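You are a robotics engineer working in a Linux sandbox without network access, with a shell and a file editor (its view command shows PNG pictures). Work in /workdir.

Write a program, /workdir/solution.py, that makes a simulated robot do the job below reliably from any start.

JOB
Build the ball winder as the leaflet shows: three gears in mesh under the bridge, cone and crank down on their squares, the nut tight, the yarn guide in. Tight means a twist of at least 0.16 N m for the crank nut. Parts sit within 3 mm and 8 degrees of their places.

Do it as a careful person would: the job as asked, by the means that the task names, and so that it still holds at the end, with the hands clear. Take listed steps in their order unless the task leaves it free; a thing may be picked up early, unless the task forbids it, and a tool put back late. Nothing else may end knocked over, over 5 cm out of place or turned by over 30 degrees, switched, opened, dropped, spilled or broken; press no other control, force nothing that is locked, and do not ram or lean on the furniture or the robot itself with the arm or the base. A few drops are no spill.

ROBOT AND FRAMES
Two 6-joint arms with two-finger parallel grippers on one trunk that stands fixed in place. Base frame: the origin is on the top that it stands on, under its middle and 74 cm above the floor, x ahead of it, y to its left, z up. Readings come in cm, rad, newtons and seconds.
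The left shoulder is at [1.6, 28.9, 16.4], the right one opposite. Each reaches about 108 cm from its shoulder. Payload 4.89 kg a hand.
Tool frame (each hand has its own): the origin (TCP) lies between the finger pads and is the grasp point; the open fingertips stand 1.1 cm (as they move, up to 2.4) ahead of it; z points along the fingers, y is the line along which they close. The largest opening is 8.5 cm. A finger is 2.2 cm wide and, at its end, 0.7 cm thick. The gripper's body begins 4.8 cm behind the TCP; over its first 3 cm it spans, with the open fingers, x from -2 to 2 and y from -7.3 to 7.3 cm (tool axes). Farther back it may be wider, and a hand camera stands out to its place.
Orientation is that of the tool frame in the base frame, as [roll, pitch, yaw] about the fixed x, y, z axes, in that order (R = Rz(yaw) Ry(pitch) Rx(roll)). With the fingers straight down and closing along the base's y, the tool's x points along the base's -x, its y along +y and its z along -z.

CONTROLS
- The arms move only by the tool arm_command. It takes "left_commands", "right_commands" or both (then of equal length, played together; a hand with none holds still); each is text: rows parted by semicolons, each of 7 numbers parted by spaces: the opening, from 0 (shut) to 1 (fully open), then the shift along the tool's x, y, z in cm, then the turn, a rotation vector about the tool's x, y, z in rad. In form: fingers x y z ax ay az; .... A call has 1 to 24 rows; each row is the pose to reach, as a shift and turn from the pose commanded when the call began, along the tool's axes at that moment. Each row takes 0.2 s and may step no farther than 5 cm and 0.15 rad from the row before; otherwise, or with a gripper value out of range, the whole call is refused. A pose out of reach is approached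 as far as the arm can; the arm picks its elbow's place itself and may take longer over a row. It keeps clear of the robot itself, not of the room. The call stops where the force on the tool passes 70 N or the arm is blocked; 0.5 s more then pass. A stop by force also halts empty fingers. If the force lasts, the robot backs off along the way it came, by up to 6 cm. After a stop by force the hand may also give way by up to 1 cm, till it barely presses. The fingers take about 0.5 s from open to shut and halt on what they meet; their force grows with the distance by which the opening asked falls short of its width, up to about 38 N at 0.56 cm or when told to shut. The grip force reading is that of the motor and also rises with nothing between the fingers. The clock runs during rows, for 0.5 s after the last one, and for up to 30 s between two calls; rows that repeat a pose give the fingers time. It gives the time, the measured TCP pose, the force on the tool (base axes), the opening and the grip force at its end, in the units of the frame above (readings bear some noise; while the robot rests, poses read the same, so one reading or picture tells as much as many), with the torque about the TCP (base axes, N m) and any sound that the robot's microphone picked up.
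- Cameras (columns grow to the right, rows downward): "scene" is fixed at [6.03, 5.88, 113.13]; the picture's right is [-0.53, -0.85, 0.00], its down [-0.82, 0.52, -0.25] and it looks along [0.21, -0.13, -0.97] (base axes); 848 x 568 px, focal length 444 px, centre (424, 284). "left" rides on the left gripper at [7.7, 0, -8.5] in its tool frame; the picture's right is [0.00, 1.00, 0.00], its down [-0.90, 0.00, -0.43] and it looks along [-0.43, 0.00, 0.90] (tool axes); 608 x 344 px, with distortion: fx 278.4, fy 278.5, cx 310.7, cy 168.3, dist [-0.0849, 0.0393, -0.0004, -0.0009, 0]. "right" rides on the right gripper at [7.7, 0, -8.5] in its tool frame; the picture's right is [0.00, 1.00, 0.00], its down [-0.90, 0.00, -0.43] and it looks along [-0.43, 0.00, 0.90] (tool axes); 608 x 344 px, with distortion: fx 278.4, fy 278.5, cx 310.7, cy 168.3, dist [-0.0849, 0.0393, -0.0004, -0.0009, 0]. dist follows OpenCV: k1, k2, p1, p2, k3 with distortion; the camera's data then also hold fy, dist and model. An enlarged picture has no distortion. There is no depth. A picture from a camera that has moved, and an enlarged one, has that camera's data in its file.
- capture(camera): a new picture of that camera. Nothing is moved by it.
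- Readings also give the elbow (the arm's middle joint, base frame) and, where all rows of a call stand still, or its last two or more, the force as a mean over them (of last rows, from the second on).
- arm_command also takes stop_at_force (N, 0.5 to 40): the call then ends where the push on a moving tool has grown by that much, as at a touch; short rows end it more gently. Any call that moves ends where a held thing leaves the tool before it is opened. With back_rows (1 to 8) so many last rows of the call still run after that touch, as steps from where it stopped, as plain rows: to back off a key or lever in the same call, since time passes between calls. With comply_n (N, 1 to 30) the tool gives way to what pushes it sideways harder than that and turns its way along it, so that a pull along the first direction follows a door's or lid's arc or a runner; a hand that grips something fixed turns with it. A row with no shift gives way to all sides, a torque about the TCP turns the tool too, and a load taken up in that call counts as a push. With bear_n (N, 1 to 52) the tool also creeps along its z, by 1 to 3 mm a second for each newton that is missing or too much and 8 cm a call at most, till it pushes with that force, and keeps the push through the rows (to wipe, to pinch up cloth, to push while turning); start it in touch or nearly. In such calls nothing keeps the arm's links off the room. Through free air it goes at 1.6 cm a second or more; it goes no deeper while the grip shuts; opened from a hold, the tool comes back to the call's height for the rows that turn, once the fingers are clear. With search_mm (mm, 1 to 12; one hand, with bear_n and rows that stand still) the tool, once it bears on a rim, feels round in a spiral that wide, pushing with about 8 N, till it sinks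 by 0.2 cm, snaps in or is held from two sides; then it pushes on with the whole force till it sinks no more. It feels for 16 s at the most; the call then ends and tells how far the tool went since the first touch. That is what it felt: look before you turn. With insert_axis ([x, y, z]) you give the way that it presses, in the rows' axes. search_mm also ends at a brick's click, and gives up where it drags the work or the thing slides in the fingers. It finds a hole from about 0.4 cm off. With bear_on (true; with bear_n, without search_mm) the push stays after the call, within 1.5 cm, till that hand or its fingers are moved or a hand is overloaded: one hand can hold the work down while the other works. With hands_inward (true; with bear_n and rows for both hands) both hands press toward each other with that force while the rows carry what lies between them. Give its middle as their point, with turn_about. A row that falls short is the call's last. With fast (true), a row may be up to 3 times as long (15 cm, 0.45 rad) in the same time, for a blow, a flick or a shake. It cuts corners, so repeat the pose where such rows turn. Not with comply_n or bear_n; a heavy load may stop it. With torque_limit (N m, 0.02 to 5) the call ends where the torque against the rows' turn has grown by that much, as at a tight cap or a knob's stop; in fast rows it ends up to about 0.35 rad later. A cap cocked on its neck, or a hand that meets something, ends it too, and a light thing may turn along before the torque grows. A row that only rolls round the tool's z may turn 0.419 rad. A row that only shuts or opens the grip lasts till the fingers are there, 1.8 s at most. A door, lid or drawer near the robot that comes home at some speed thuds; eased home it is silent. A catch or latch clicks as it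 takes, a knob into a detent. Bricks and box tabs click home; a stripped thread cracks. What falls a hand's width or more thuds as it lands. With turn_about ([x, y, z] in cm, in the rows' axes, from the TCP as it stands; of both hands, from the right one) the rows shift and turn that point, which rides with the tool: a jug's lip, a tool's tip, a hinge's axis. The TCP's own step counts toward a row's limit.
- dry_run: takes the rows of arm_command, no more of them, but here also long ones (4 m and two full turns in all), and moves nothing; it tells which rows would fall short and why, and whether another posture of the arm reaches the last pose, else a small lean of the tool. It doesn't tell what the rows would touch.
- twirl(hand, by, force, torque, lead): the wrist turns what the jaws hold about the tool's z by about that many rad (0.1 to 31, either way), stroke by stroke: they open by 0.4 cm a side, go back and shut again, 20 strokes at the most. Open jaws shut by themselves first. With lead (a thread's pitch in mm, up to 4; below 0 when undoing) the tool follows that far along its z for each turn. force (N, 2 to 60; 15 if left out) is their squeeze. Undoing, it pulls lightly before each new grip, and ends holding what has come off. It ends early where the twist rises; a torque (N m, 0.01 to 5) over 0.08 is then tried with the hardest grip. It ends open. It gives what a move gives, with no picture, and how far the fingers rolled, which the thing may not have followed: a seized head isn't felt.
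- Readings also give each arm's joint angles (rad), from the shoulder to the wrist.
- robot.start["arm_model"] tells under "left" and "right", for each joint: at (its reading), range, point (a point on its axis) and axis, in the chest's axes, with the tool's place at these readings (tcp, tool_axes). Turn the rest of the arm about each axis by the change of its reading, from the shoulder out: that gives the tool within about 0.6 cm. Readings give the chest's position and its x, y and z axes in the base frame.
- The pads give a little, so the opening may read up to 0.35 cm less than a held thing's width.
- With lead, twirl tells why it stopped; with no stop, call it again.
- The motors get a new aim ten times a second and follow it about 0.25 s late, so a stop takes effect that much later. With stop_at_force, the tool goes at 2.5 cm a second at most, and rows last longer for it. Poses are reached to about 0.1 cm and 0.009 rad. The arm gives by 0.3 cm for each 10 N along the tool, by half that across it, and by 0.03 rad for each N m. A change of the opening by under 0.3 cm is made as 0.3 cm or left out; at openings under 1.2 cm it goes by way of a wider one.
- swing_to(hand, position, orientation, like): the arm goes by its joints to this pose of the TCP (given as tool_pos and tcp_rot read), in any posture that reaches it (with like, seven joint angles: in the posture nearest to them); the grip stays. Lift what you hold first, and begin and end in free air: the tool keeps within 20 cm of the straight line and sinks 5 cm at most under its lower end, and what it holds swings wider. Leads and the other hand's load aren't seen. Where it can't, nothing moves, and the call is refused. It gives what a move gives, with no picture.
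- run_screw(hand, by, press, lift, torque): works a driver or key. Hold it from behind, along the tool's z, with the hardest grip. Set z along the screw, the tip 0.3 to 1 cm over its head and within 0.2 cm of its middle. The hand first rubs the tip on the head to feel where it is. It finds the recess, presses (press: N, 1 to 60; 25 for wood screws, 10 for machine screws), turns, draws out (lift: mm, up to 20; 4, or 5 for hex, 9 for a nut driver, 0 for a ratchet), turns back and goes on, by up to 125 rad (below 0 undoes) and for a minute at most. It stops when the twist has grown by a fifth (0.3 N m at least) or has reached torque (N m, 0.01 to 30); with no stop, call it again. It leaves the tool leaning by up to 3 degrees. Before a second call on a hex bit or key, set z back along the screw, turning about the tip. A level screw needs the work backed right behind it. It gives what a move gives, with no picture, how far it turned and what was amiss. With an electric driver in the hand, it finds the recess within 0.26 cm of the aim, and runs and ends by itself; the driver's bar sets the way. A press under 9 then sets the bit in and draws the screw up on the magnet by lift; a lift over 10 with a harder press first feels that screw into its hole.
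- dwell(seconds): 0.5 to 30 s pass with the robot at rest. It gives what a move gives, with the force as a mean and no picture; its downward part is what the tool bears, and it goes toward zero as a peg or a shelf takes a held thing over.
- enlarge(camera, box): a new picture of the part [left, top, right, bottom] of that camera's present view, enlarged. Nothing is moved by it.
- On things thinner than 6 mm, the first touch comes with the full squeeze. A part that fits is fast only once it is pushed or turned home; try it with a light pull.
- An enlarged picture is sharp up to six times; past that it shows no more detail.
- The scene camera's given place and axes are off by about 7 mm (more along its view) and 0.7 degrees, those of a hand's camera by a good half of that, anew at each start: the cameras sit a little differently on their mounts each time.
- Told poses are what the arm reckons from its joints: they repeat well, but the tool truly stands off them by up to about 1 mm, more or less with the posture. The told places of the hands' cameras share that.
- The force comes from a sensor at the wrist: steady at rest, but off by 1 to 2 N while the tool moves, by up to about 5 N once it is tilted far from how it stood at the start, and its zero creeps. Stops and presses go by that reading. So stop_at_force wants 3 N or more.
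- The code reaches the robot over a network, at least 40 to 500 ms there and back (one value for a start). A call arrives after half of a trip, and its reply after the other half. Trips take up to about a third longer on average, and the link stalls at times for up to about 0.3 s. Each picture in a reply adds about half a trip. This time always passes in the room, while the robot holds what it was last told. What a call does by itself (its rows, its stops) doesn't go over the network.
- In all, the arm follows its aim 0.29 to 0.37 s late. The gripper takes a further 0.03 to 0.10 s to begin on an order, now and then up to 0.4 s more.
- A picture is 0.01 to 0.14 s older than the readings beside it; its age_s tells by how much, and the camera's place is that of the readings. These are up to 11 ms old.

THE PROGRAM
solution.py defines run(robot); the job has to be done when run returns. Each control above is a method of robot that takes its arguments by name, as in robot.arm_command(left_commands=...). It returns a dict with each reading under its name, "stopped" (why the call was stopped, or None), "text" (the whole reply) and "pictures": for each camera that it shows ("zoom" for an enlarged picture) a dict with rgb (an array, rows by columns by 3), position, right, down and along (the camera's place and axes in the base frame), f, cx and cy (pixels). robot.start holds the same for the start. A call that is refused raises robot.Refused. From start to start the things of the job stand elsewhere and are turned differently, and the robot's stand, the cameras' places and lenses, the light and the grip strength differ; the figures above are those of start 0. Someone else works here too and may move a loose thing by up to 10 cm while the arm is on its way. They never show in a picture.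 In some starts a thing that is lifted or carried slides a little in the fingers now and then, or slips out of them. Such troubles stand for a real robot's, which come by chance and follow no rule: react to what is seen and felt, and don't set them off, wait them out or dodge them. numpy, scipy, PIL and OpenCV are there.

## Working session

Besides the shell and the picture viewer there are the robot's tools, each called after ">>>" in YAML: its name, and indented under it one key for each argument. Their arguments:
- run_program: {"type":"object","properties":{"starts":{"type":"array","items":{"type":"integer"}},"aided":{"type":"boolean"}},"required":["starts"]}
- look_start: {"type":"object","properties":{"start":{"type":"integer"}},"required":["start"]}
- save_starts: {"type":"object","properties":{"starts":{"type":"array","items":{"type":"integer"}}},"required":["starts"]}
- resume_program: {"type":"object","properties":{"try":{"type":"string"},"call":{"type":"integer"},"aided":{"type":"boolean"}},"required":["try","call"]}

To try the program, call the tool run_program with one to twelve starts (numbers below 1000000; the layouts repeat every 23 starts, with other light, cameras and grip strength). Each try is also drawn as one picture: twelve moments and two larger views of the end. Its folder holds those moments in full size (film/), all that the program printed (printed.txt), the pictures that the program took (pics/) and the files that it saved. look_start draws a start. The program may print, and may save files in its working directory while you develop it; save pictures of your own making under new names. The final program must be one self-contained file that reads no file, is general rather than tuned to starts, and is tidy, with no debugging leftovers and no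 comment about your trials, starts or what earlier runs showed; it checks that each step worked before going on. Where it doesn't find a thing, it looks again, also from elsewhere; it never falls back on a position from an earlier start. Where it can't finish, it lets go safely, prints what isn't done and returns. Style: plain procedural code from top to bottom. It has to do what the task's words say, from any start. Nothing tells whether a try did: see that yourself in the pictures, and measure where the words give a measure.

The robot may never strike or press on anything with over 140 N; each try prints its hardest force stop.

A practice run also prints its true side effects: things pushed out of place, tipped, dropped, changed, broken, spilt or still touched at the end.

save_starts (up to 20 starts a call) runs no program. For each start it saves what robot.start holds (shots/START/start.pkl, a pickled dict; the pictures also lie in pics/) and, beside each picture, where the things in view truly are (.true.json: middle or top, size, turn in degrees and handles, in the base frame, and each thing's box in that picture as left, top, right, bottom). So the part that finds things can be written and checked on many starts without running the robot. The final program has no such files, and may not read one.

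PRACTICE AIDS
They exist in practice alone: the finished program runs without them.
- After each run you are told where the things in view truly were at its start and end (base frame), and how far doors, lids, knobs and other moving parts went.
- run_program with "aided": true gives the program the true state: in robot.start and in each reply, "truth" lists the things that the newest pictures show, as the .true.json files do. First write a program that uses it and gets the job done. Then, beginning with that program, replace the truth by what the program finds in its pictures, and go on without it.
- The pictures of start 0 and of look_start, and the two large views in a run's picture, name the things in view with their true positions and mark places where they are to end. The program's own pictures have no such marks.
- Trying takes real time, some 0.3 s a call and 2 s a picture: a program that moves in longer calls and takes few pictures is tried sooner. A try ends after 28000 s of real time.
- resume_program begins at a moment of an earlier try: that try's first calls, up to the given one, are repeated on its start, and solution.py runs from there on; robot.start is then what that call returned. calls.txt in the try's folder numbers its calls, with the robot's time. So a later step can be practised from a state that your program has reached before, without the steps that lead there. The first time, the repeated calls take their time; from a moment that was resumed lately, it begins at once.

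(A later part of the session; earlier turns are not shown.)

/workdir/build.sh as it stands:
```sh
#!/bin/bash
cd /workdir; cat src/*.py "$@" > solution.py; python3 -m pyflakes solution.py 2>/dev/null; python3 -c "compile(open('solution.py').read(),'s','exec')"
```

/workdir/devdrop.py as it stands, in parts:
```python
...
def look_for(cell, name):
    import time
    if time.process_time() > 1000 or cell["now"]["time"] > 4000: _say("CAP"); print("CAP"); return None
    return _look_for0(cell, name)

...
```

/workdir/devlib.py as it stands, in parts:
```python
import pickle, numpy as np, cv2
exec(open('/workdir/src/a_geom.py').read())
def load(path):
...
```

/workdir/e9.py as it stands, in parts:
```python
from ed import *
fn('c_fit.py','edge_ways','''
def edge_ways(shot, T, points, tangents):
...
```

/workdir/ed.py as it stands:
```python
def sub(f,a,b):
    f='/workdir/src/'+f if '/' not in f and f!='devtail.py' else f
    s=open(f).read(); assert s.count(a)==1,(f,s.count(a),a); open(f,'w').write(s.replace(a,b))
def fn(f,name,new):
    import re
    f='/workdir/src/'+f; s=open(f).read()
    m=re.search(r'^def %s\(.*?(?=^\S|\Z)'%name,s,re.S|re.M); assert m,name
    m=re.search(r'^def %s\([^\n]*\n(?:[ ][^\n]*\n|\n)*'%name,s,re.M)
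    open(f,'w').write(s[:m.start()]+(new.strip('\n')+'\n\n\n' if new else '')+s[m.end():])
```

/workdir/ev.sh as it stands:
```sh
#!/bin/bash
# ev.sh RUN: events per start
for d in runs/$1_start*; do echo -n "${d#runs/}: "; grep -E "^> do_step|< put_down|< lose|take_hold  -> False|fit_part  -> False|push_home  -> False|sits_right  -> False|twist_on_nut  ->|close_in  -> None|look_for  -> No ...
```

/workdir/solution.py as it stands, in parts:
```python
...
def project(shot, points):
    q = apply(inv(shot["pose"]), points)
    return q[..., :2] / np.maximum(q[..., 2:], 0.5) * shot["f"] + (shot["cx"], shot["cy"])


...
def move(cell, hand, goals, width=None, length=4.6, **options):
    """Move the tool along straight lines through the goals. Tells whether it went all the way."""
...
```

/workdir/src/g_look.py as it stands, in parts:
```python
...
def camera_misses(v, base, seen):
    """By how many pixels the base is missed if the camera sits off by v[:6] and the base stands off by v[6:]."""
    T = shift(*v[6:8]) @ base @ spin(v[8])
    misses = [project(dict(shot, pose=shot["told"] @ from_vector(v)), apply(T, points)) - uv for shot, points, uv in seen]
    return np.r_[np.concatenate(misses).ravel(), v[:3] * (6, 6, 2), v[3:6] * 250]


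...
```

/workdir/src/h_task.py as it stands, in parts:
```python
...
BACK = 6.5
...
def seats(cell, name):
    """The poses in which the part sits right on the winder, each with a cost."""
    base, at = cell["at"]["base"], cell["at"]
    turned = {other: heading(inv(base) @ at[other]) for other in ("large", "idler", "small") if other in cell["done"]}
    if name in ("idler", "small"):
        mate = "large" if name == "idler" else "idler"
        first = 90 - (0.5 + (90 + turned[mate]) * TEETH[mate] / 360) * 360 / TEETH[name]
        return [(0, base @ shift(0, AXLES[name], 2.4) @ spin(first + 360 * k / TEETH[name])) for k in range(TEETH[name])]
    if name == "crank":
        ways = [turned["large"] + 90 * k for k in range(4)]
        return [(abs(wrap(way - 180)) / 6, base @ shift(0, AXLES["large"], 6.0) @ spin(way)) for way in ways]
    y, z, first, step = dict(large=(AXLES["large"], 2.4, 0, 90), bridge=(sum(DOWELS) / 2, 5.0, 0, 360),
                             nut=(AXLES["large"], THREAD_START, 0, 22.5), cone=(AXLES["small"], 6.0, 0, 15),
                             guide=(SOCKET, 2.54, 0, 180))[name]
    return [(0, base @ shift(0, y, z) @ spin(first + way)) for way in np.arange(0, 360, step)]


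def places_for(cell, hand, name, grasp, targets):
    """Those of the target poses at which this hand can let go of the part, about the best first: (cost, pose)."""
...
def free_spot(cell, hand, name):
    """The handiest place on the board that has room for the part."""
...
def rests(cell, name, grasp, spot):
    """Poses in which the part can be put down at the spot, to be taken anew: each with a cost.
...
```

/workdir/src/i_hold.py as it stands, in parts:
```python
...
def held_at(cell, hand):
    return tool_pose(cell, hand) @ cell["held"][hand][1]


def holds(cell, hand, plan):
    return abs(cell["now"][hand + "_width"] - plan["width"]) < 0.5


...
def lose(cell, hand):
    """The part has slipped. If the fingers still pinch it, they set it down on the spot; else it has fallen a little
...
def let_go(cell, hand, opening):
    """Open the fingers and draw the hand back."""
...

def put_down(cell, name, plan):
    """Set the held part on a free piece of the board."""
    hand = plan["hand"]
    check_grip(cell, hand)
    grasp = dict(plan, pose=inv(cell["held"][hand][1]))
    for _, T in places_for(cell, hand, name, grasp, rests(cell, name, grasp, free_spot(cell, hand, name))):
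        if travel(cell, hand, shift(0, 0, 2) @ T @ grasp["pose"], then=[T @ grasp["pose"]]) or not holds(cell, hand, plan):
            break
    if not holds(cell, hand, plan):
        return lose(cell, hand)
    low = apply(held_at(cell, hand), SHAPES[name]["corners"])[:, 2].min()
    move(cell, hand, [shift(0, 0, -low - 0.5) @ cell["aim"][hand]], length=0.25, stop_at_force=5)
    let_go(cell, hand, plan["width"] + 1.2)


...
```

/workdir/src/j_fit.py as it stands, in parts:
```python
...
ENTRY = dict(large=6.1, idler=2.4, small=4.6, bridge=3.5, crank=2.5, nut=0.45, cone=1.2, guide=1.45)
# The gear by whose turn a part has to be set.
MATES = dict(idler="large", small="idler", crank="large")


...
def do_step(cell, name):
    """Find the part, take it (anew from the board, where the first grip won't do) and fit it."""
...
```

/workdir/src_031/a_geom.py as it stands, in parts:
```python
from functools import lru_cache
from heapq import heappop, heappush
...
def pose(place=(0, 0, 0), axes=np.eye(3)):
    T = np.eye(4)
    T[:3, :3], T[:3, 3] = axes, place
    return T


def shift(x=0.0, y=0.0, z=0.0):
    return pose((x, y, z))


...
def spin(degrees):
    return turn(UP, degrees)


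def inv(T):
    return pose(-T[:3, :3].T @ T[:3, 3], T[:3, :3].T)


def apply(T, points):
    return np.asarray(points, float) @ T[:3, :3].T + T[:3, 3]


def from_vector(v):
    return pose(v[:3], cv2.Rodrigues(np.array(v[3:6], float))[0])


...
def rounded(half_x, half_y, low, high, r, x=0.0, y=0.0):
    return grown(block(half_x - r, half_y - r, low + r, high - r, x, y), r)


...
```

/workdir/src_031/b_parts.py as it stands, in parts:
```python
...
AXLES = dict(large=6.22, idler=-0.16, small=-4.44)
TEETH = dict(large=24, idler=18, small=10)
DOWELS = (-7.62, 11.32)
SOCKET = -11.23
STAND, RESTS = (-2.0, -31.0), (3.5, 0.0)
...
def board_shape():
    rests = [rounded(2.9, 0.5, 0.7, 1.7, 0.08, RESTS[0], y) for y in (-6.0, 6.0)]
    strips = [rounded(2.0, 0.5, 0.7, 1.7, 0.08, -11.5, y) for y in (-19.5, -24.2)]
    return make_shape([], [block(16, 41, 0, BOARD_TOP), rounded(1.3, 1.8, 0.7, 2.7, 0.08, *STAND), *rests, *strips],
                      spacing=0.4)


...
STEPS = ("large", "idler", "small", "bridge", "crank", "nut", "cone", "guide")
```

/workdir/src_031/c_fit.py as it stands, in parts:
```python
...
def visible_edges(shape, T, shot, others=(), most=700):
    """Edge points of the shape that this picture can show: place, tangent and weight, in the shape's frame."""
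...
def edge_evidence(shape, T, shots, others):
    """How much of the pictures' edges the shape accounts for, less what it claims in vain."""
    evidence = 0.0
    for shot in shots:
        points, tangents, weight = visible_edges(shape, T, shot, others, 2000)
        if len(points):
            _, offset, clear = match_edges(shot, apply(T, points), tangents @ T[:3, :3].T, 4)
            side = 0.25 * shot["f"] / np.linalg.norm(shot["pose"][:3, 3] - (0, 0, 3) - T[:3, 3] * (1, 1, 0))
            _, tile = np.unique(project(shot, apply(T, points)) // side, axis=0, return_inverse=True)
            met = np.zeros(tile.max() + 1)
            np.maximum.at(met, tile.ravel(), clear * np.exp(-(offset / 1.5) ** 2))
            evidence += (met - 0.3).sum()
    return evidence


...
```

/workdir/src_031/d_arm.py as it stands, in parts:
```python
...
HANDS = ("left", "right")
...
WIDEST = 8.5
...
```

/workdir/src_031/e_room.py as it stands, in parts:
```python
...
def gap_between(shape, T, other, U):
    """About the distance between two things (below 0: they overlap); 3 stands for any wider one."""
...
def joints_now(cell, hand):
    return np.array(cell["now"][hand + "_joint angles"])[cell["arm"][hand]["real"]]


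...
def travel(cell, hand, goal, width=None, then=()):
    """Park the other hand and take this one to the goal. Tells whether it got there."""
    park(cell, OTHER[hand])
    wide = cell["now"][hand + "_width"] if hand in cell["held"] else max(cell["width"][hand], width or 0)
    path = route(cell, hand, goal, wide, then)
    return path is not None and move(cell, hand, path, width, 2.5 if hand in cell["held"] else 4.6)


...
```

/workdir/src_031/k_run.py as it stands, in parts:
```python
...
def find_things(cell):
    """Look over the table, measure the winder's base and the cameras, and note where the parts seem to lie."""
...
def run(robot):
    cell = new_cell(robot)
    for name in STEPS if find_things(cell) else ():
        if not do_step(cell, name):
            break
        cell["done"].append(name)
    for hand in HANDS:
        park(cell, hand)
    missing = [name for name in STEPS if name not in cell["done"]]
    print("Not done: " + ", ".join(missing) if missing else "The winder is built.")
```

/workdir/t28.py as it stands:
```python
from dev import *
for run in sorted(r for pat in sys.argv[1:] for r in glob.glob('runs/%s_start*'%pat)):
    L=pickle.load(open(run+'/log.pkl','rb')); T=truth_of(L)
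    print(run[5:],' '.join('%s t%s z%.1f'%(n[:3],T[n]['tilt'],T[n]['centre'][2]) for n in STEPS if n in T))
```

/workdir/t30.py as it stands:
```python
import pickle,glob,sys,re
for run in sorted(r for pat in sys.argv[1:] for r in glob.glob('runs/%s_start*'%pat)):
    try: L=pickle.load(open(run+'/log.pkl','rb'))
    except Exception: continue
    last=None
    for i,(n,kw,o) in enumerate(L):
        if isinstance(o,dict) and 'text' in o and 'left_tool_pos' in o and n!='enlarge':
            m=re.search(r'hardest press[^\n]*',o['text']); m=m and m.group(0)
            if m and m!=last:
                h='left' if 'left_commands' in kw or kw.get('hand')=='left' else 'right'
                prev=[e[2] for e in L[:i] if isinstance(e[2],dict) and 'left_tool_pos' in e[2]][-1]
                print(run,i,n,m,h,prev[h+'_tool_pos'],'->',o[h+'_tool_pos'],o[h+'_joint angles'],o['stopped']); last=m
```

```bash
cd /workdir && awk 'length>120 {print FILENAME":"FNR": "$0}' src/*.py; ./build.sh; python3 -m pycodestyle --max-line-length=120 solution.py 2>&1 | head; python3 -m pyflakes solution.py
```

```text
src/e_room.py:167:     for wish, elbow in ((min(1.5, around - 0.2), min(3.5, inner - 0.2)), (min(0.5, around - 0.1), min(2.0, inner - 0.5))):
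src/f_find.py:20:     told, lab = pose(picture["position"], axes), cv2.cvtColor(picture["rgb"].astype(np.float32) / 255, cv2.COLOR_RGB2Lab)
src/g_look.py:71:     misses = [project(dict(shot, pose=shot["told"] @ from_vector(v)), apply(T, points)) - uv for shot, points, uv in seen]
src/h_task.py:80:         return [(0, base @ shift(0, AXLES[name], 2.4) @ spin(first + 360 * k / TEETH[name])) for k in range(TEETH[name])]
src/i_hold.py:42:         clear = (z for z in np.arange(least, 9, 0.5) if all(gap_between(shape, shift(0, 0, z) @ T, *u) > 0.5 for u in under))
src/i_hold.py:115:         if travel(cell, hand, shift(0, 0, 2) @ T @ grasp["pose"], then=[T @ grasp["pose"]]) or not holds(cell, hand, plan):
src/i_hold.py:149:             move(cell, hand, [pose(-0.5 * way) @ cell["aim"][hand] @ shift(0, 0, -back) for back in (0, BACK)], length=1.5)
src/j_fit.py:72:         if not any(travel(cell, hand, hover @ T @ grasp["pose"], then=[T @ grasp["pose"]]) or not holds(cell, hand, plan)
src/j_fit.py:126:         nut, start, angle = held_at(cell, hand), cell["aim"][hand], np.degrees(min(3.0, 2.9 - joints_now(cell, hand)[5]))
src/j_fit.py:127:         goals = [nut @ spin(-part) @ inv(nut) @ start for part in np.linspace(0, angle, max(5, int(angle / 7.5) + 2))[1:]]
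python3.13: No module named pycodestyle
python3.13: No module named pyflakes
```

```bash
cd /workdir && python3 - <<'E'
from ed import *
sub('a_geom.py','from functools import lru_cache','''"""Builds the ball winder: large gear, idler, small gear, bridge, crank, nut, cone and yarn guide, in that order.

Each part is found by fitting a model of its edges to pictures from the hands' cameras. It is taken with a grip that
also has room at its seat, lowered gently, and looked at before the next one. A part that slips is searched for and
taken again.
"""
from functools import lru_cache''')
sub('e_room.py','''    for wish, elbow in ((min(1.5, around - 0.2), min(3.5, inner - 0.2)), (min(0.5, around - 0.1), min(2.0, inner - 0.5))):
''','''    ample, scant = (min(1.5, around - 0.2), min(3.5, inner - 0.2)), (min(0.5, around - 0.1), min(2.0, inner - 0.5))
    for wish, elbow in (ample, scant):
''')
sub('f_find.py','''    told, lab = pose(picture["position"], axes), cv2.cvtColor(picture["rgb"].astype(np.float32) / 255, cv2.COLOR_RGB2Lab)
''','''    told = pose(picture["position"], axes)
    lab = cv2.cvtColor(picture["rgb"].astype(np.float32) / 255, cv2.COLOR_RGB2Lab)
''')
sub('g_look.py','''    T = shift(*v[6:8]) @ base @ spin(v[8])
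    misses = [project(dict(shot, pose=shot["told"] @ from_vector(v)), apply(T, points)) - uv for shot, points, uv in seen]
''','''    T, mount = shift(*v[6:8]) @ base @ spin(v[8]), from_vector(v)
    misses = [project(dict(shot, pose=shot["told"] @ mount), apply(T, points)) - uv for shot, points, uv in seen]
''')
sub('h_task.py','''        mate = "large" if name == "idler" else "idler"
        first = 90 - (0.5 + (90 + turned[mate]) * TEETH[mate] / 360) * 360 / TEETH[name]
        return [(0, base @ shift(0, AXLES[name], 2.4) @ spin(first + 360 * k / TEETH[name])) for k in range(TEETH[name])]
''','''        mate, pitch = MATES[name], 360 / TEETH[name]
        first = 90 - (0.5 + (90 + turned[mate]) * TEETH[mate] / 360) * pitch
        return [(0, base @ shift(0, AXLES[name], 2.4) @ spin(first + pitch * k)) for k in range(TEETH[name])]
''')
sub('j_fit.py','''# The gear by whose turn a part has to be set.
MATES = dict(idler="large", small="idler", crank="large")
''','')
sub('b_parts.py','''DOWELS =''','''MATES = dict(idler="large", small="idler", crank="large")
DOWELS =''')
sub('i_hold.py','''        clear = (z for z in np.arange(least, 9, 0.5) if all(gap_between(shape, shift(0, 0, z) @ T, *u) > 0.5 for u in under))
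''','''        clear = (z for z in np.arange(least, 9, 0.5)
                 if all(gap_between(shape, shift(0, 0, z) @ T, *other) > 0.5 for other in under))
''')
sub('i_hold.py','''def put_down(cell, name, plan):''','''def carry(cell, plan, tools, rise):
    """Carry the held part to this height over the first of the tool's poses that the arm can reach.

    Tells whether the way is over: the hand is there, or the part has slipped."""
    hand = plan["hand"]
    return any(travel(cell, hand, shift(0, 0, rise) @ T, then=[T]) or not holds(cell, hand, plan) for T in tools)


def put_down(cell, name, plan):''')
sub('i_hold.py','''    for _, T in places_for(cell, hand, name, grasp, rests(cell, name, grasp, free_spot(cell, hand, name))):
        if travel(cell, hand, shift(0, 0, 2) @ T @ grasp["pose"], then=[T @ grasp["pose"]]) or not holds(cell, hand, plan):
            break
''','''    places = places_for(cell, hand, name, grasp, rests(cell, name, grasp, free_spot(cell, hand, name)))
    carry(cell, plan, (T @ grasp["pose"] for _, T in places), 2.0)
''')
sub('i_hold.py','''            move(cell, hand, [pose(-0.5 * way) @ cell["aim"][hand] @ shift(0, 0, -back) for back in (0, BACK)], length=1.5)
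''','''            clear = pose(-0.5 * way) @ cell["aim"][hand]
            move(cell, hand, [clear, clear @ shift(0, 0, -BACK)], length=1.5)
''')
sub('j_fit.py','''        if not any(travel(cell, hand, hover @ T @ grasp["pose"], then=[T @ grasp["pose"]]) or not holds(cell, hand, plan)
                   for _, T in places):
''','''        if not carry(cell, plan, (T @ grasp["pose"] for _, T in places), hover[2, 3]):
''')
sub('j_fit.py','''        nut, start, angle = held_at(cell, hand), cell["aim"][hand], np.degrees(min(3.0, 2.9 - joints_now(cell, hand)[5]))
        goals = [nut @ spin(-part) @ inv(nut) @ start for part in np.linspace(0, angle, max(5, int(angle / 7.5) + 2))[1:]]
        move(cell, hand, goals, bear_n=5, comply_n=2)
''','''        nut, start = held_at(cell, hand), cell["aim"][hand]
        angle = np.degrees(min(3.0, 2.9 - joints_now(cell, hand)[5]))
        parts = np.linspace(0, angle, max(5, int(angle / 7.5) + 2))[1:]
        move(cell, hand, [nut @ spin(-part) @ inv(nut) @ start for part in parts], bear_n=5, comply_n=2)
''')
import glob,re
for f in sorted(glob.glob('src/*.py')):
    s=open(f).read().strip('\n')+'\n'
    open(f,'w').write(s+('' if f.endswith('k_run.py') else '\n\n'))
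E
./build.sh; awk 'length>120 {print FILENAME":"FNR}' solution.py
cat > lint.py <<'E'
import ast,re,builtins
s=open('solution.py').read(); t=ast.parse(s)
top=set()
for n in t.body:
    if isinstance(n,ast.FunctionDef): top.add(n.name)
    elif isinstance(n,ast.Assign):
        for x in ast.walk(n.targets[0]):
            if isinstance(x,ast.Name): top.add(x.id)
    elif isinstance(n,(ast.Import,ast.ImportFrom)):
        for a in n.names: top.add(a.asname or a.name)
used={n.id for n in ast.walk(t) if isinstance(n,ast.Name) and isinstance(n.ctx,ast.Load)}
print('unused top',top-used)
for f in t.body:
    if isinstance(f,ast.FunctionDef):
        st={n.id for n in ast.walk(f) if isinstance(n,ast.Name) and isinstance(n.ctx,ast.Store)}|{a.arg for n in ast.walk(f) if isinstance(n,ast.arguments) for a in n.args+([n.kwarg] if n.kwarg else [])}
        ld={n.id for n in ast.walk(f) if isinstance(n,ast.Name) and isinstance(n.ctx,ast.Load)}
        if st-ld-{'_'}: print(f.name,'unused',st-ld-{'_'})
        if ld-st-top-set(dir(builtins)): print(f.name,'UNDEFINED',ld-st-top-set(dir(builtins)))
        if st&top: print(f.name,'shadows',st&top)
print('triple blanks',len(re.findall(r'\n\n\n\n',s)),'lines',s.count('\n'))
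E
python3 lint.py
```

```text
unused top {'leaning_to', 'run'}
board_shape shadows {'rests'}
edge_evidence unused {'weight'}
triple blanks 0 lines 1727
```

```bash
cd /workdir && python3 - <<'E'
from ed import *
fn('a_geom.py','leaning_to','')
sub('b_parts.py','    rests = [rounded(2.9','    bars = [rounded(2.9')
sub('b_parts.py','*STAND), *rests, *strips]','*STAND), *bars, *strips]')
sub('c_fit.py','points, tangents, weight = visible_edges(shape, T, shot, others, 2000)','points, tangents, _ = visible_edges(shape, T, shot, others, 2000)')
sub('k_run.py','''    for name in STEPS if find_things(cell) else ():
        if not do_step(cell, name):
            break
        cell["done"].append(name)
''','''    try:
        for name in STEPS if find_things(cell) else ():
            if not do_step(cell, name):
                break
            cell["done"].append(name)
    except robot.Refused as refusal:
        print("A call was refused:", refusal)
        for hand in HANDS:
            if hand in cell["held"]:
                lose(cell, hand)
            let_go(cell, hand, WIDEST)
''')
E
./build.sh; python3 lint.py; grep -l leaning_to *.py; ./build.sh devtail.py
```

```text
unused top {'run'}
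run UNDEFINED {'refusal'}
triple blanks 0 lines 1728
```

>>> run_program:
  starts: [103,104,105,106,107,108,109,110]
  aided: true

```text
start 103: the program ran to its end; ended at 757 s after 367 calls; force stops 0; side effects: none; picture: runs/037_start103/film.png
truly, at the start (base frame, cm): large gear middle [17.2, 18.6, 3.0], turned 1.0 degrees; idler gear middle [36.4, 28.4, 2.1], turned -61.0 degrees; small gear middle [44.3, 14.1, 3.3], turned -21.0 degrees; gear bridge middle [39.2, -2.9, 2.2], turned -90.0 degrees; winding cone middle [45.3, -24.1, 4.9], turned -173.0 degrees; winder crank middle [16.4, -37.2, 2.2], turned -68.0 degrees; yarn guide middle [33.7, -34.0, 6.5], turned -90.0 degrees; crank nut middle [13.1, -1.2, 1.0], turned 77.0 degrees; ball winder leaflet middle [63.5, -3.0, 13.3], turned -90.0 degrees; winder project board middle [35.7, -3.0, 1.4], turned -90.0 degrees; winder base middle [27.7, -3.0, 4.7], turned -90.0 degrees
truly, at the end (base frame, cm): large gear middle [27.7, 3.2, 4.7], turned 0.0 degrees; idler gear middle [27.7, -3.2, 3.5], turned -100.0 degrees; small gear middle [27.7, -7.5, 4.7], turned -90.0 degrees; gear bridge middle [27.7, -1.2, 5.4], turned -90.0 degrees; winding cone middle [27.7, -7.5, 9.9], turned 178.0 degrees; winder crank middle [25.3, 3.2, 8.0], turned 179.0 degrees; yarn guide middle [27.7, -14.3, 7.7], turned 0.0 degrees; crank nut middle [27.7, 3.2, 8.1], turned -79.0 degrees
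The winder is built.
cpu 59 s, pictures 77

start 104: the program ran to its end; ended at 658 s after 347 calls; force stops 0; side effects: none; picture: runs/037_start104/film.png
truly, at the start (base frame, cm): large gear middle [21.1, 37.8, 3.3], turned -163.0 degrees; idler gear middle [30.7, 35.6, 2.1], turned 104.0 degrees; small gear middle [35.9, 23.9, 3.3], turned 47.0 degrees; gear bridge middle [34.2, 2.0, 2.2], turned -90.0 degrees; winding cone middle [40.5, -16.9, 4.9], turned -99.0 degrees; winder crank middle [22.7, -41.0, 2.5], turned -175.0 degrees; yarn guide middle [28.7, -29.0, 6.5], turned -90.0 degrees; crank nut middle [24.2, -31.3, 1.9], turned -45.0 degrees; ball winder leaflet middle [58.5, 2.0, 13.3], turned -90.0 degrees
truly, at the end (base frame, cm): large gear middle [22.6, 8.2, 4.7], turned -179.0 degrees; idler gear middle [22.6, 1.8, 3.5], turned 60.0 degrees; gear bridge middle [22.6, 3.8, 5.4], turned -90.0 degrees; winding cone middle [22.7, -2.5, 9.9], turned -104.0 degrees; winder crank middle [20.2, 8.1, 8.0], turned -179.0 degrees; yarn guide middle [22.7, -9.3, 7.7], turned 0.0 degrees; crank nut middle [22.6, 8.1, 8.1], turned -56.0 degrees
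The winder is built.
cpu 68 s, pictures 76

start 105: the program ran to its end; ended at 608 s after 332 calls; force stops 0; side effects: none; picture: runs/037_start105/film.png
truly, at the start (base frame, cm): large gear middle [21.3, 25.0, 3.3], turned 175.0 degrees; idler gear middle [34.4, 30.8, 2.1], turned 71.0 degrees; small gear middle [36.6, 17.8, 3.3], turned -23.0 degrees; gear bridge middle [39.2, -3.0, 2.2], turned -90.0 degrees; winding cone middle [42.2, -24.9, 4.9], turned 146.0 degrees; winder crank middle [15.8, -27.2, 2.2], turned 47.0 degrees; yarn guide middle [33.7, -34.0, 6.5], turned -90.0 degrees; crank nut middle [22.8, -34.4, 1.9], turned -29.0 degrees; ball winder leaflet middle [63.0, -4.9, 13.3], turned -90.0 degrees; winder project board middle [35.7, -3.0, 1.4], turned -90.0 degrees; winder base middle [27.7, -3.0, 4.7], turned -90.0 degrees
truly, at the end (base frame, cm): large gear middle [27.6, 3.2, 4.7], turned -180.0 degrees; gear bridge middle [27.6, -1.1, 5.4], turned -89.0 degrees; winding cone middle [27.7, -7.4, 9.9], turned 180.0 degrees; winder crank middle [25.2, 3.1, 8.0], turned 180.0 degrees; yarn guide middle [27.7, -14.2, 7.7], turned 1.0 degrees; crank nut middle [27.6, 3.2, 8.1], turned -34.0 degrees
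The winder is built.
cpu 43 s, pictures 70

start 106: the program ran to its end; ended at 716 s after 368 calls; force stops 0; side effects: none; picture: runs/037_start106/film.png
truly, at the start (base frame, cm): large gear middle [17.9, 26.5, 3.3], turned -1.0 degrees; idler gear middle [30.8, 30.5, 2.1], turned 158.0 degrees; small gear middle [42.4, 6.1, 3.3], turned 171.0 degrees; gear bridge middle [34.2, 2.0, 2.2], turned -90.0 degrees; winding cone middle [34.6, -19.6, 4.9], turned -134.0 degrees; winder crank middle [11.4, -13.7, 2.7], turned 22.0 degrees; yarn guide middle [28.7, -29.0, 6.5], turned -90.0 degrees; crank nut middle [18.7, -42.2, 1.4], turned -2.0 degrees; ball winder leaflet middle [58.1, -0.5, 13.3], turned -90.0 degrees; winder project board middle [30.7, 2.0, 1.4], turned -90.0 degrees; winder base middle [22.7, 2.0, 4.7], turned -90.0 degrees
truly, at the end (base frame, cm): large gear middle [22.7, 8.2, 4.7], turned 1.0 degrees; idler gear middle [22.6, 1.8, 3.5], turned 100.0 degrees; small gear middle [22.7, -2.5, 4.7], turned 125.0 degrees; gear bridge middle [22.7, 3.8, 5.4], turned -90.0 degrees; winding cone middle [22.7, -2.5, 9.9], turned -146.0 degrees; winder crank middle [20.3, 8.1, 8.0], turned -179.0 degrees; yarn guide middle [22.7, -9.3, 7.7], turned 1.0 degrees; crank nut middle [22.6, 8.2, 8.1], turned 79.0 degrees
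The winder is built.
cpu 97 s, pictures 78

start 107: the program ran to its end; ended at 754 s after 326 calls; force stops 0; side effects: none; picture: runs/037_start107/film.png
truly, at the start (base frame, cm): large gear middle [20.6, 35.2, 3.3], turned -163.0 degrees; idler gear middle [36.5, 34.4, 2.1], turned -137.0 degrees; small gear middle [30.6, 18.9, 3.3], turned -162.0 degrees; gear bridge middle [34.2, 2.0, 2.2], turned -90.0 degrees; winding cone middle [35.5, -18.8, 4.9], turned -135.0 degrees; winder crank middle [18.7, -25.4, 3.6], turned -131.0 degrees; yarn guide middle [28.7, -29.0, 6.5], turned -90.0 degrees; crank nut middle [19.8, -34.9, 1.9], turned 35.0 degrees; ball winder leaflet middle [58.5, 2.0, 13.3], turned -90.0 degrees; winder project board middle [30.7, 2.0, 1.4], turned -90.0 degrees
truly, at the end (base frame, cm): large gear middle [22.6, 8.2, 4.7], turned -179.0 degrees; idler gear middle [22.6, 1.8, 3.5], turned 180.0 degrees; gear bridge middle [22.6, 3.8, 5.4], turned -90.0 degrees; winding cone middle [22.7, -2.5, 9.9], turned -103.0 degrees; winder crank middle [20.2, 8.1, 8.0], turned -179.0 degrees; yarn guide middle [22.7, -9.2, 7.7], turned 1.0 degrees; crank nut middle [22.6, 8.2, 8.1], turned 124.0 degrees
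The winder is built.
cpu 58 s, pictures 71

start 108: the program ran to its end; ended at 656 s after 314 calls; force stops 0; side effects: none; picture: runs/037_start108/film.png
truly, at the start (base frame, cm): large gear middle [17.8, 22.6, 3.0], turned -175.0 degrees; idler gear middle [38.6, 39.9, 2.1], turned -176.0 degrees; small gear middle [49.0, 2.0, 3.3], turned 119.0 degrees; gear bridge middle [39.2, 2.0, 2.2], turned -90.0 degrees; winding cone middle [43.3, -18.1, 4.9], turned 139.0 degrees; winder crank middle [15.6, -8.8, 2.2], turned -27.0 degrees; yarn guide middle [33.7, -29.0, 6.5], turned -90.0 degrees; crank nut middle [24.4, -14.1, 1.9], turned -70.0 degrees; ball winder leaflet middle [63.5, 2.0, 13.3], turned -90.0 degrees; winder project board middle [35.7, 2.0, 1.4], turned -90.0 degrees; winder base middle [27.7, 2.0, 4.7], turned -90.0 degrees
truly, at the end (base frame, cm): large gear middle [27.6, 8.2, 4.7], turned -180.0 degrees; idler gear middle [27.6, 1.8, 3.5], turned 141.0 degrees; small gear middle [27.7, -2.5, 4.7], turned 89.0 degrees; gear bridge middle [27.6, 3.8, 5.4], turned -90.0 degrees; winding cone middle [27.7, -2.4, 9.9], turned 178.0 degrees; winder crank middle [25.2, 8.1, 8.0], turned -180.0 degrees; yarn guide middle [27.7, -9.2, 7.7], turned 1.0 degrees; crank nut middle [27.6, 8.2, 8.1], turned -78.0 degrees
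The winder is built.
cpu 66 s, pictures 69

start 109: the program ran to its end; ended at 692 s after 355 calls; force stops 0; side effects: none; picture: runs/037_start109/film.png
truly, at the start (base frame, cm): large gear middle [20.4, 33.7, 3.3], turned -139.0 degrees; idler gear middle [35.2, 27.0, 2.1], turned 98.0 degrees; small gear middle [31.9, 17.9, 3.3], turned -87.0 degrees; gear bridge middle [34.2, 2.0, 2.2], turned -90.0 degrees; winding cone middle [35.6, -20.1, 4.9], turned -152.0 degrees; winder crank middle [9.9, -20.1, 2.2], turned -67.0 degrees; yarn guide middle [28.7, -29.0, 6.5], turned -90.0 degrees; crank nut middle [25.9, -37.4, 1.9], turned 85.0 degrees; ball winder leaflet middle [58.5, 2.0, 13.3], turned -90.0 degrees; winder project board middle [30.7, 2.0, 1.4], turned -90.0 degrees
truly, at the end (base frame, cm): large gear middle [22.6, 8.2, 4.7], turned 180.0 degrees; idler gear middle [22.6, 1.8, 3.5], turned 60.0 degrees; gear bridge middle [22.7, 3.8, 5.4], turned -90.0 degrees; winding cone middle [22.7, -2.4, 9.9], turned -126.0 degrees; winder crank middle [20.3, 8.2, 8.0], turned 180.0 degrees; yarn guide middle [22.7, -9.2, 7.7], turned 1.0 degrees; crank nut middle [22.6, 8.2, 8.1], turned 79.0 degrees
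The winder is built.
cpu 47 s, pictures 75

start 110: the program ran to its end; ended at 641 s after 328 calls; force stops 0; side effects: none; picture: runs/037_start110/film.png
truly, at the start (base frame, cm): large gear middle [28.3, 38.9, 3.3], turned -74.0 degrees; idler gear middle [43.0, 29.7, 2.1], turned -81.0 degrees; small gear middle [47.5, -2.6, 3.3], turned 27.0 degrees; gear bridge middle [39.2, 2.0, 2.2], turned -90.0 degrees; winding cone middle [42.5, -17.1, 4.9], turned -153.0 degrees; winder crank middle [28.1, -39.6, 3.1], turned 87.0 degrees; yarn guide middle [33.7, -29.0, 6.5], turned -90.0 degrees; crank nut middle [29.4, -27.2, 1.9], turned -104.0 degrees; ball winder leaflet middle [63.5, 2.0, 13.3], turned -90.0 degrees; winder project board middle [35.7, 2.0, 1.4], turned -90.0 degrees; winder base middle [27.7, 2.0, 4.7], turned -90.0 degrees
truly, at the end (base frame, cm): large gear middle [27.7, 8.2, 4.7], turned -90.0 degrees; idler gear middle [27.7, 1.8, 3.5], turned -119.0 degrees; small gear middle [27.7, -2.4, 4.7], turned 56.0 degrees; gear bridge middle [27.7, 3.8, 5.4], turned -90.0 degrees; winding cone middle [27.7, -2.5, 9.9], turned -124.0 degrees; winder crank middle [25.3, 8.2, 8.0], turned 180.0 degrees; yarn guide middle [27.7, -9.3, 7.7], turned 0.0 degrees; crank nut middle [27.7, 8.2, 8.1], turned -79.0 degrees
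The winder is built.
cpu 43 s, pictures 72
```

```bash
cd /workdir; ./ev.sh 037; grep -h "< follow_gear" runs/037_start*/notes.txt | cut -c1-120; python3 t28.py 037; python3 t30.py 037
```

```text
037_start103: [cr] pd srch [nu] pd 0.04 0.32 [gu] 
037_start104: [cr] pd [nu] pd 0.04 0.37 [gu] 
037_start105: [nu] pd 0.04 0.35 [gu] 
037_start106: [nu] pd pd 0.30 [co] srch PUSH! [gu] 
037_start107: [nu] pd 0.01 0.35 [gu] 
037_start108: [nu] 0.05 0.43 [gu] 
037_start109: [nu] pd srch 0.02 0.35 SIT! 0.39 [gu] 
037_start110: [cr] pd [nu] srch 0.40 [gu] 
  < follow_gear  -> None (27.72 3.23 2.41 h0.2 t0.3) true [27.7, 3.2, 4.7] yaw 0.0 
  < follow_gear  -> None (27.78 -3.18 2.40 h-40.0 t0.3) true [27.7, -3.2, 3.5] yaw -100.0 
  < follow_gear  -> None (27.73 3.22 2.40 h0.2 t0.3) true [27.7, 3.2, 4.7] yaw 0.0 
  < follow_gear  -> None (27.70 3.22 2.40 h0.1 t0.3) true [27.7, 3.2, 4.7] yaw 0.0 
  < follow_gear  -> None (22.69 8.23 2.44 h0.2 t0.1) true [22.7, 8.2, 4.7] yaw -180.0 
  < follow_gear  -> None (22.64 1.87 2.40 h-40.5 t0.2) true [22.7, 1.8, 3.5] yaw 60.0 
  < follow_gear  -> None (22.68 8.24 2.43 h0.2 t0.1) true [22.7, 8.2, 4.7] yaw -180.0 
  < follow_gear  -> None (22.68 8.23 2.43 h0.2 t0.1) true [22.7, 8.2, 4.7] yaw -180.0 
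  < follow_gear  -> None (27.68 3.17 2.44 h90.1 t0.3) true [27.7, 3.2, 4.7] yaw 180.0 
  < follow_gear  -> None (27.75 -3.23 2.43 h-80.0 t0.3) true [27.7, -3.2, 3.5] yaw -20.0 
  < follow_gear  -> None (27.68 3.20 2.45 h90.1 t0.3) true [27.7, 3.2, 4.7] yaw 180.0 
  < follow_gear  -> None (22.70 8.18 2.39 h0.2 t0.1) true [22.7, 8.2, 4.7] yaw 0.0 
  < follow_gear  -> None (22.68 1.85 2.41 h-40.6 t0.2) true [22.7, 1.9, 3.5] yaw 100.0 
  < follow_gear  -> None (22.70 8.23 2.40 h0.2 t0.1) true [22.7, 8.2, 4.7] yaw 0.0 
  < follow_gear  -> None (22.73 8.23 2.43 h0.2 t0.0) true [22.7, 8.2, 4.7] yaw -180.0 
  < follow_gear  -> None (22.76 1.84 2.43 h-40.5 t0.2) true [22.7, 1.8, 3.5] yaw 180.0 
  < follow_gear  -> None (22.72 8.23 2.43 h0.2 t0.0) true [22.7, 8.2, 4.7] yaw -180.0 
  < follow_gear  -> None (27.72 8.21 2.40 h-0.1 t0.2) true [27.7, 8.2, 4.7] yaw 180.0 
  < follow_gear  -> None (27.70 1.85 2.44 h-39.7 t0.3) true [27.7, 1.8, 3.5] yaw 140.0 
  < follow_gear  -> None (27.72 8.21 2.41 h-0.1 t0.2) true [27.7, 8.2, 4.7] yaw 180.0 
  < follow_gear  -> None (22.70 8.29 2.42 h0.1 t0.1) true [22.7, 8.2, 4.7] yaw -180.0 
  < follow_gear  -> None (22.68 1.84 2.40 h-39.8 t0.3) true [22.7, 1.8, 3.5] yaw 60.0 
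  < follow_gear  -> None (22.69 8.27 2.42 h0.0 t0.1) true [22.7, 8.2, 4.7] yaw -180.0 
  < follow_gear  -> None (27.71 8.26 2.37 h0.1 t0.4) true [27.7, 8.2, 4.7] yaw -90.0 
  < follow_gear  -> None (27.66 1.85 2.38 h-39.0 t0.2) true [27.7, 1.8, 3.5] yaw -119.0 
  < follow_gear  -> None (27.71 8.27 2.37 h0.1 t0.4) true [27.7, 8.2, 4.7] yaw -90.0 
  < follow_gear  -> None (27.71 8.26 2.37 h0.1 t0.4) true [27.7, 8.2, 4.7] yaw -90.0 
037_start103 lar t0 z4.7 idl t0 z3.5 sma t0 z4.7 bri t0 z5.4 cra t3 z8.0 nut t0 z8.1 con t0 z9.9 gui t0 z7.7
037_start104 lar t0 z4.7 idl t0 z3.5 sma t0 z4.7 bri t0 z5.4 cra t3 z8.0 nut t0 z8.1 con t0 z9.9 gui t0 z7.7
037_start105 lar t0 z4.7 idl t0 z3.5 sma t0 z4.7 bri t0 z5.4 cra t3 z8.0 nut t0 z8.1 con t0 z9.9 gui t0 z7.7
037_start106 lar t0 z4.7 idl t0 z3.5 sma t0 z4.7 bri t0 z5.4 cra t3 z8.0 nut t0 z8.1 con t0 z9.9 gui t0 z7.7
037_start107 lar t0 z4.7 idl t0 z3.5 sma t0 z4.7 bri t0 z5.4 cra t3 z8.0 nut t0 z8.1 con t0 z9.9 gui t0 z7.7
037_start108 lar t0 z4.7 idl t0 z3.5 sma t0 z4.7 bri t0 z5.4 cra t3 z8.0 nut t0 z8.1 con t0 z9.9 gui t0 z7.7
037_start109 lar t0 z4.7 idl t0 z3.5 sma t0 z4.7 bri t0 z5.4 cra t3 z8.0 nut t0 z8.1 con t0 z9.9 gui t0 z7.7
037_start110 lar t0 z4.7 idl t0 z3.5 sma t0 z4.7 bri t0 z5.4 cra t3 z8.0 nut t0 z8.1 con t0 z9.9 gui t0 z7.7
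```

```bash
cd /workdir && cp -r src src_037; sed -n '/> tighten/,/> do_step  cone/p' runs/037_start109/notes.txt | cut -c1-220
```

```text
  > tighten  right #233 t=346
    #234 t=350 arm_command {'bear_n': 5, 'comply_n': 2} [22.72, 8.08, 10.67] F [-1.3, -1.7, 5.4] M [-0.11, -0.06, 0.02] w 2.74 |  []
    #235 t=413 twirl {'hand': 'right', 'by': 15.707963267948966, 'lead': 1.25, 'torque': 0.21} [22.77, 8.25, 10.34] F [-0.4, 0.2, -0.2] M [-0.05, -0.07, -0.02] w 4.14 |  ['fingers rolled: 15.533', 'strokes: 6']
    refined nut [pic53] 0.74 (22.85 8.24 7.70 h-120.9 t0.5) by [ 0.05 -0.02  0.07] [-0.21 -0.16  1.07]
    #238 t=478 twirl {'hand': 'right', 'by': 15.707963267948966, 'lead': 1.25, 'torque': 0.21} [22.72, 8.2, 10.02] F [-0.2, 0.8, -0.2] M [-0.13, -0.04, -0.01] w 4.14 |  ['fingers rolled: 15.708', 'strokes: 6']
    refined nut [pic54] 0.71 (22.84 8.25 7.36 h-119.9 t0.5) by [0.07 0.05 0.05] [0.18 0.15 1.78]
    > twist_on_nut  right #240 t=480
    < twist_on_nut  -> 0.02  
    #249 t=528 twirl {'hand': 'right', 'by': 12.566370614359172, 'lead': 1.25, 'torque': 0.21} [22.7, 8.19, 10.01] F [-0.3, 0.1, -0.2] M [-0.02, -0.06, -0.01] w 4.14 | the twist at the wrist rose to the torque asked for 
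    refined nut [pic55] 0.63 (22.71 8.25 7.31 h56.7 t0.3) by [0.07 0.03 0.01] [-0.81 -1.19 -1.04]
    > twist_on_nut  right #251 t=529
    < twist_on_nut  -> 0.35  
  < tighten  -> True  
  > sits_right  right nut #261 t=544
    = follow_base  [pic56] -> True (22.76 2.06 -0.01 h0.4 t0.0) sup 0.92 
    = follow_crank  [pic56] -> None (22.79 8.29 6.12 h-179.9 t4.7) 
    refined nut [pic57] 0.21 (22.61 8.24 7.41 h61.9 t2.0) by [-0.07  0.    0.1 ] [-0.43  2.13  5.17]
  < sits_right  -> False  
  > look_for  nut #265 t=547
    > confirm  nut (22.61 8.24 7.41 h61.9 t2.0) #265 t=547
      = locate  nut [pic58] (22.61 8.24 7.41 h61.9 t2.0) -> [0.78 (22.65 8.20 7.30 h67.5 t0.5)]  
    < confirm  -> [pic58]  
  < look_for  -> [pic58]  
  > close_in  nut [pic58] #271 t=557
    refined nut [pic59] 0.55 (22.65 8.25 7.29 h67.6 t0.1) by [ 0.01  0.05 -0.01] [-0.24  0.28  0.06]
    refined nut [pic58 pic59] 0.52 (22.67 8.27 7.26 h67.7 t2.4) by [ 0.01 -0.01 -0.03] [ 2.17 -0.75  0.11]
  < close_in  -> plan[left direct=True cost=0.3 w=4.6/6.8 G=(0.00 0.00 2.69 h-112.5 t0.0)]  
  = is_seated  nut 1.00 -> True off [-0.05  0.05 -0.74 -0.04 -0.08  0.  ] 
  > take_hold  nut plan[left direct=True cost=0.3 w=4.6/6.8 G=(0.00 0.00 2.69 h-112.5 t0.0)] #275 t=562
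    #277 t=567 arm_command {'stop_at_force': 8} [22.72, 8.23, 9.93] F [0.5, 0.7, -0.2] M [-0.09, 0.05, 0.01] w 4.6 |  []
  < take_hold  -> True  
  > tighten  left #278 t=568
    #279 t=580 twirl {'hand': 'left', 'by': 15.707963267948966, 'lead': 1.25, 'torque': 0.21} [22.65, 8.17, 9.97] F [0.3, 0.9, -0.3] M [-0.12, 0.04, 0.0] w 4.14 | the twist at the wrist rose to the torque asked for ['fin
    refined nut [pic60] 0.63 (22.61 8.25 7.31 h67.5 t0.2) by [-0.04  0.08  0.02] [0.22 0.02 0.74]
    > twist_on_nut  left #281 t=581
    < twist_on_nut  -> 0.39  
  < tighten  -> True  
  > sits_right  left nut #291 t=598
    = follow_base  [pic61] -> True (22.63 2.07 -0.01 h0.2 t0.0) sup 0.88 
    = follow_crank  [pic61] -> None (22.68 8.30 6.13 h-178.1 t4.7) 
    refined nut [pic62] 0.62 (22.64 8.26 7.32 h67.4 t0.1) by [0.03 0.02 0.01] [-0.14 -0.04 -0.1 ]
    = is_seated  nut -> True off [-0.01 -0.04 -0.72  0.02 -0.06  0.  ] 
  < sits_right  -> True  
< do_step  -> True  (8s)
> do_step  cone #295 t=600
```

```bash
cd /workdir && sed -i 's/process_time() > 1000 or cell\["now"\]\["time"\] > 4000/process_time() > 700 or cell["now"]["time"] > 2600/' devdrop.py && ./build.sh devdrop.py devtail.py
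```

```text
(no output)
```

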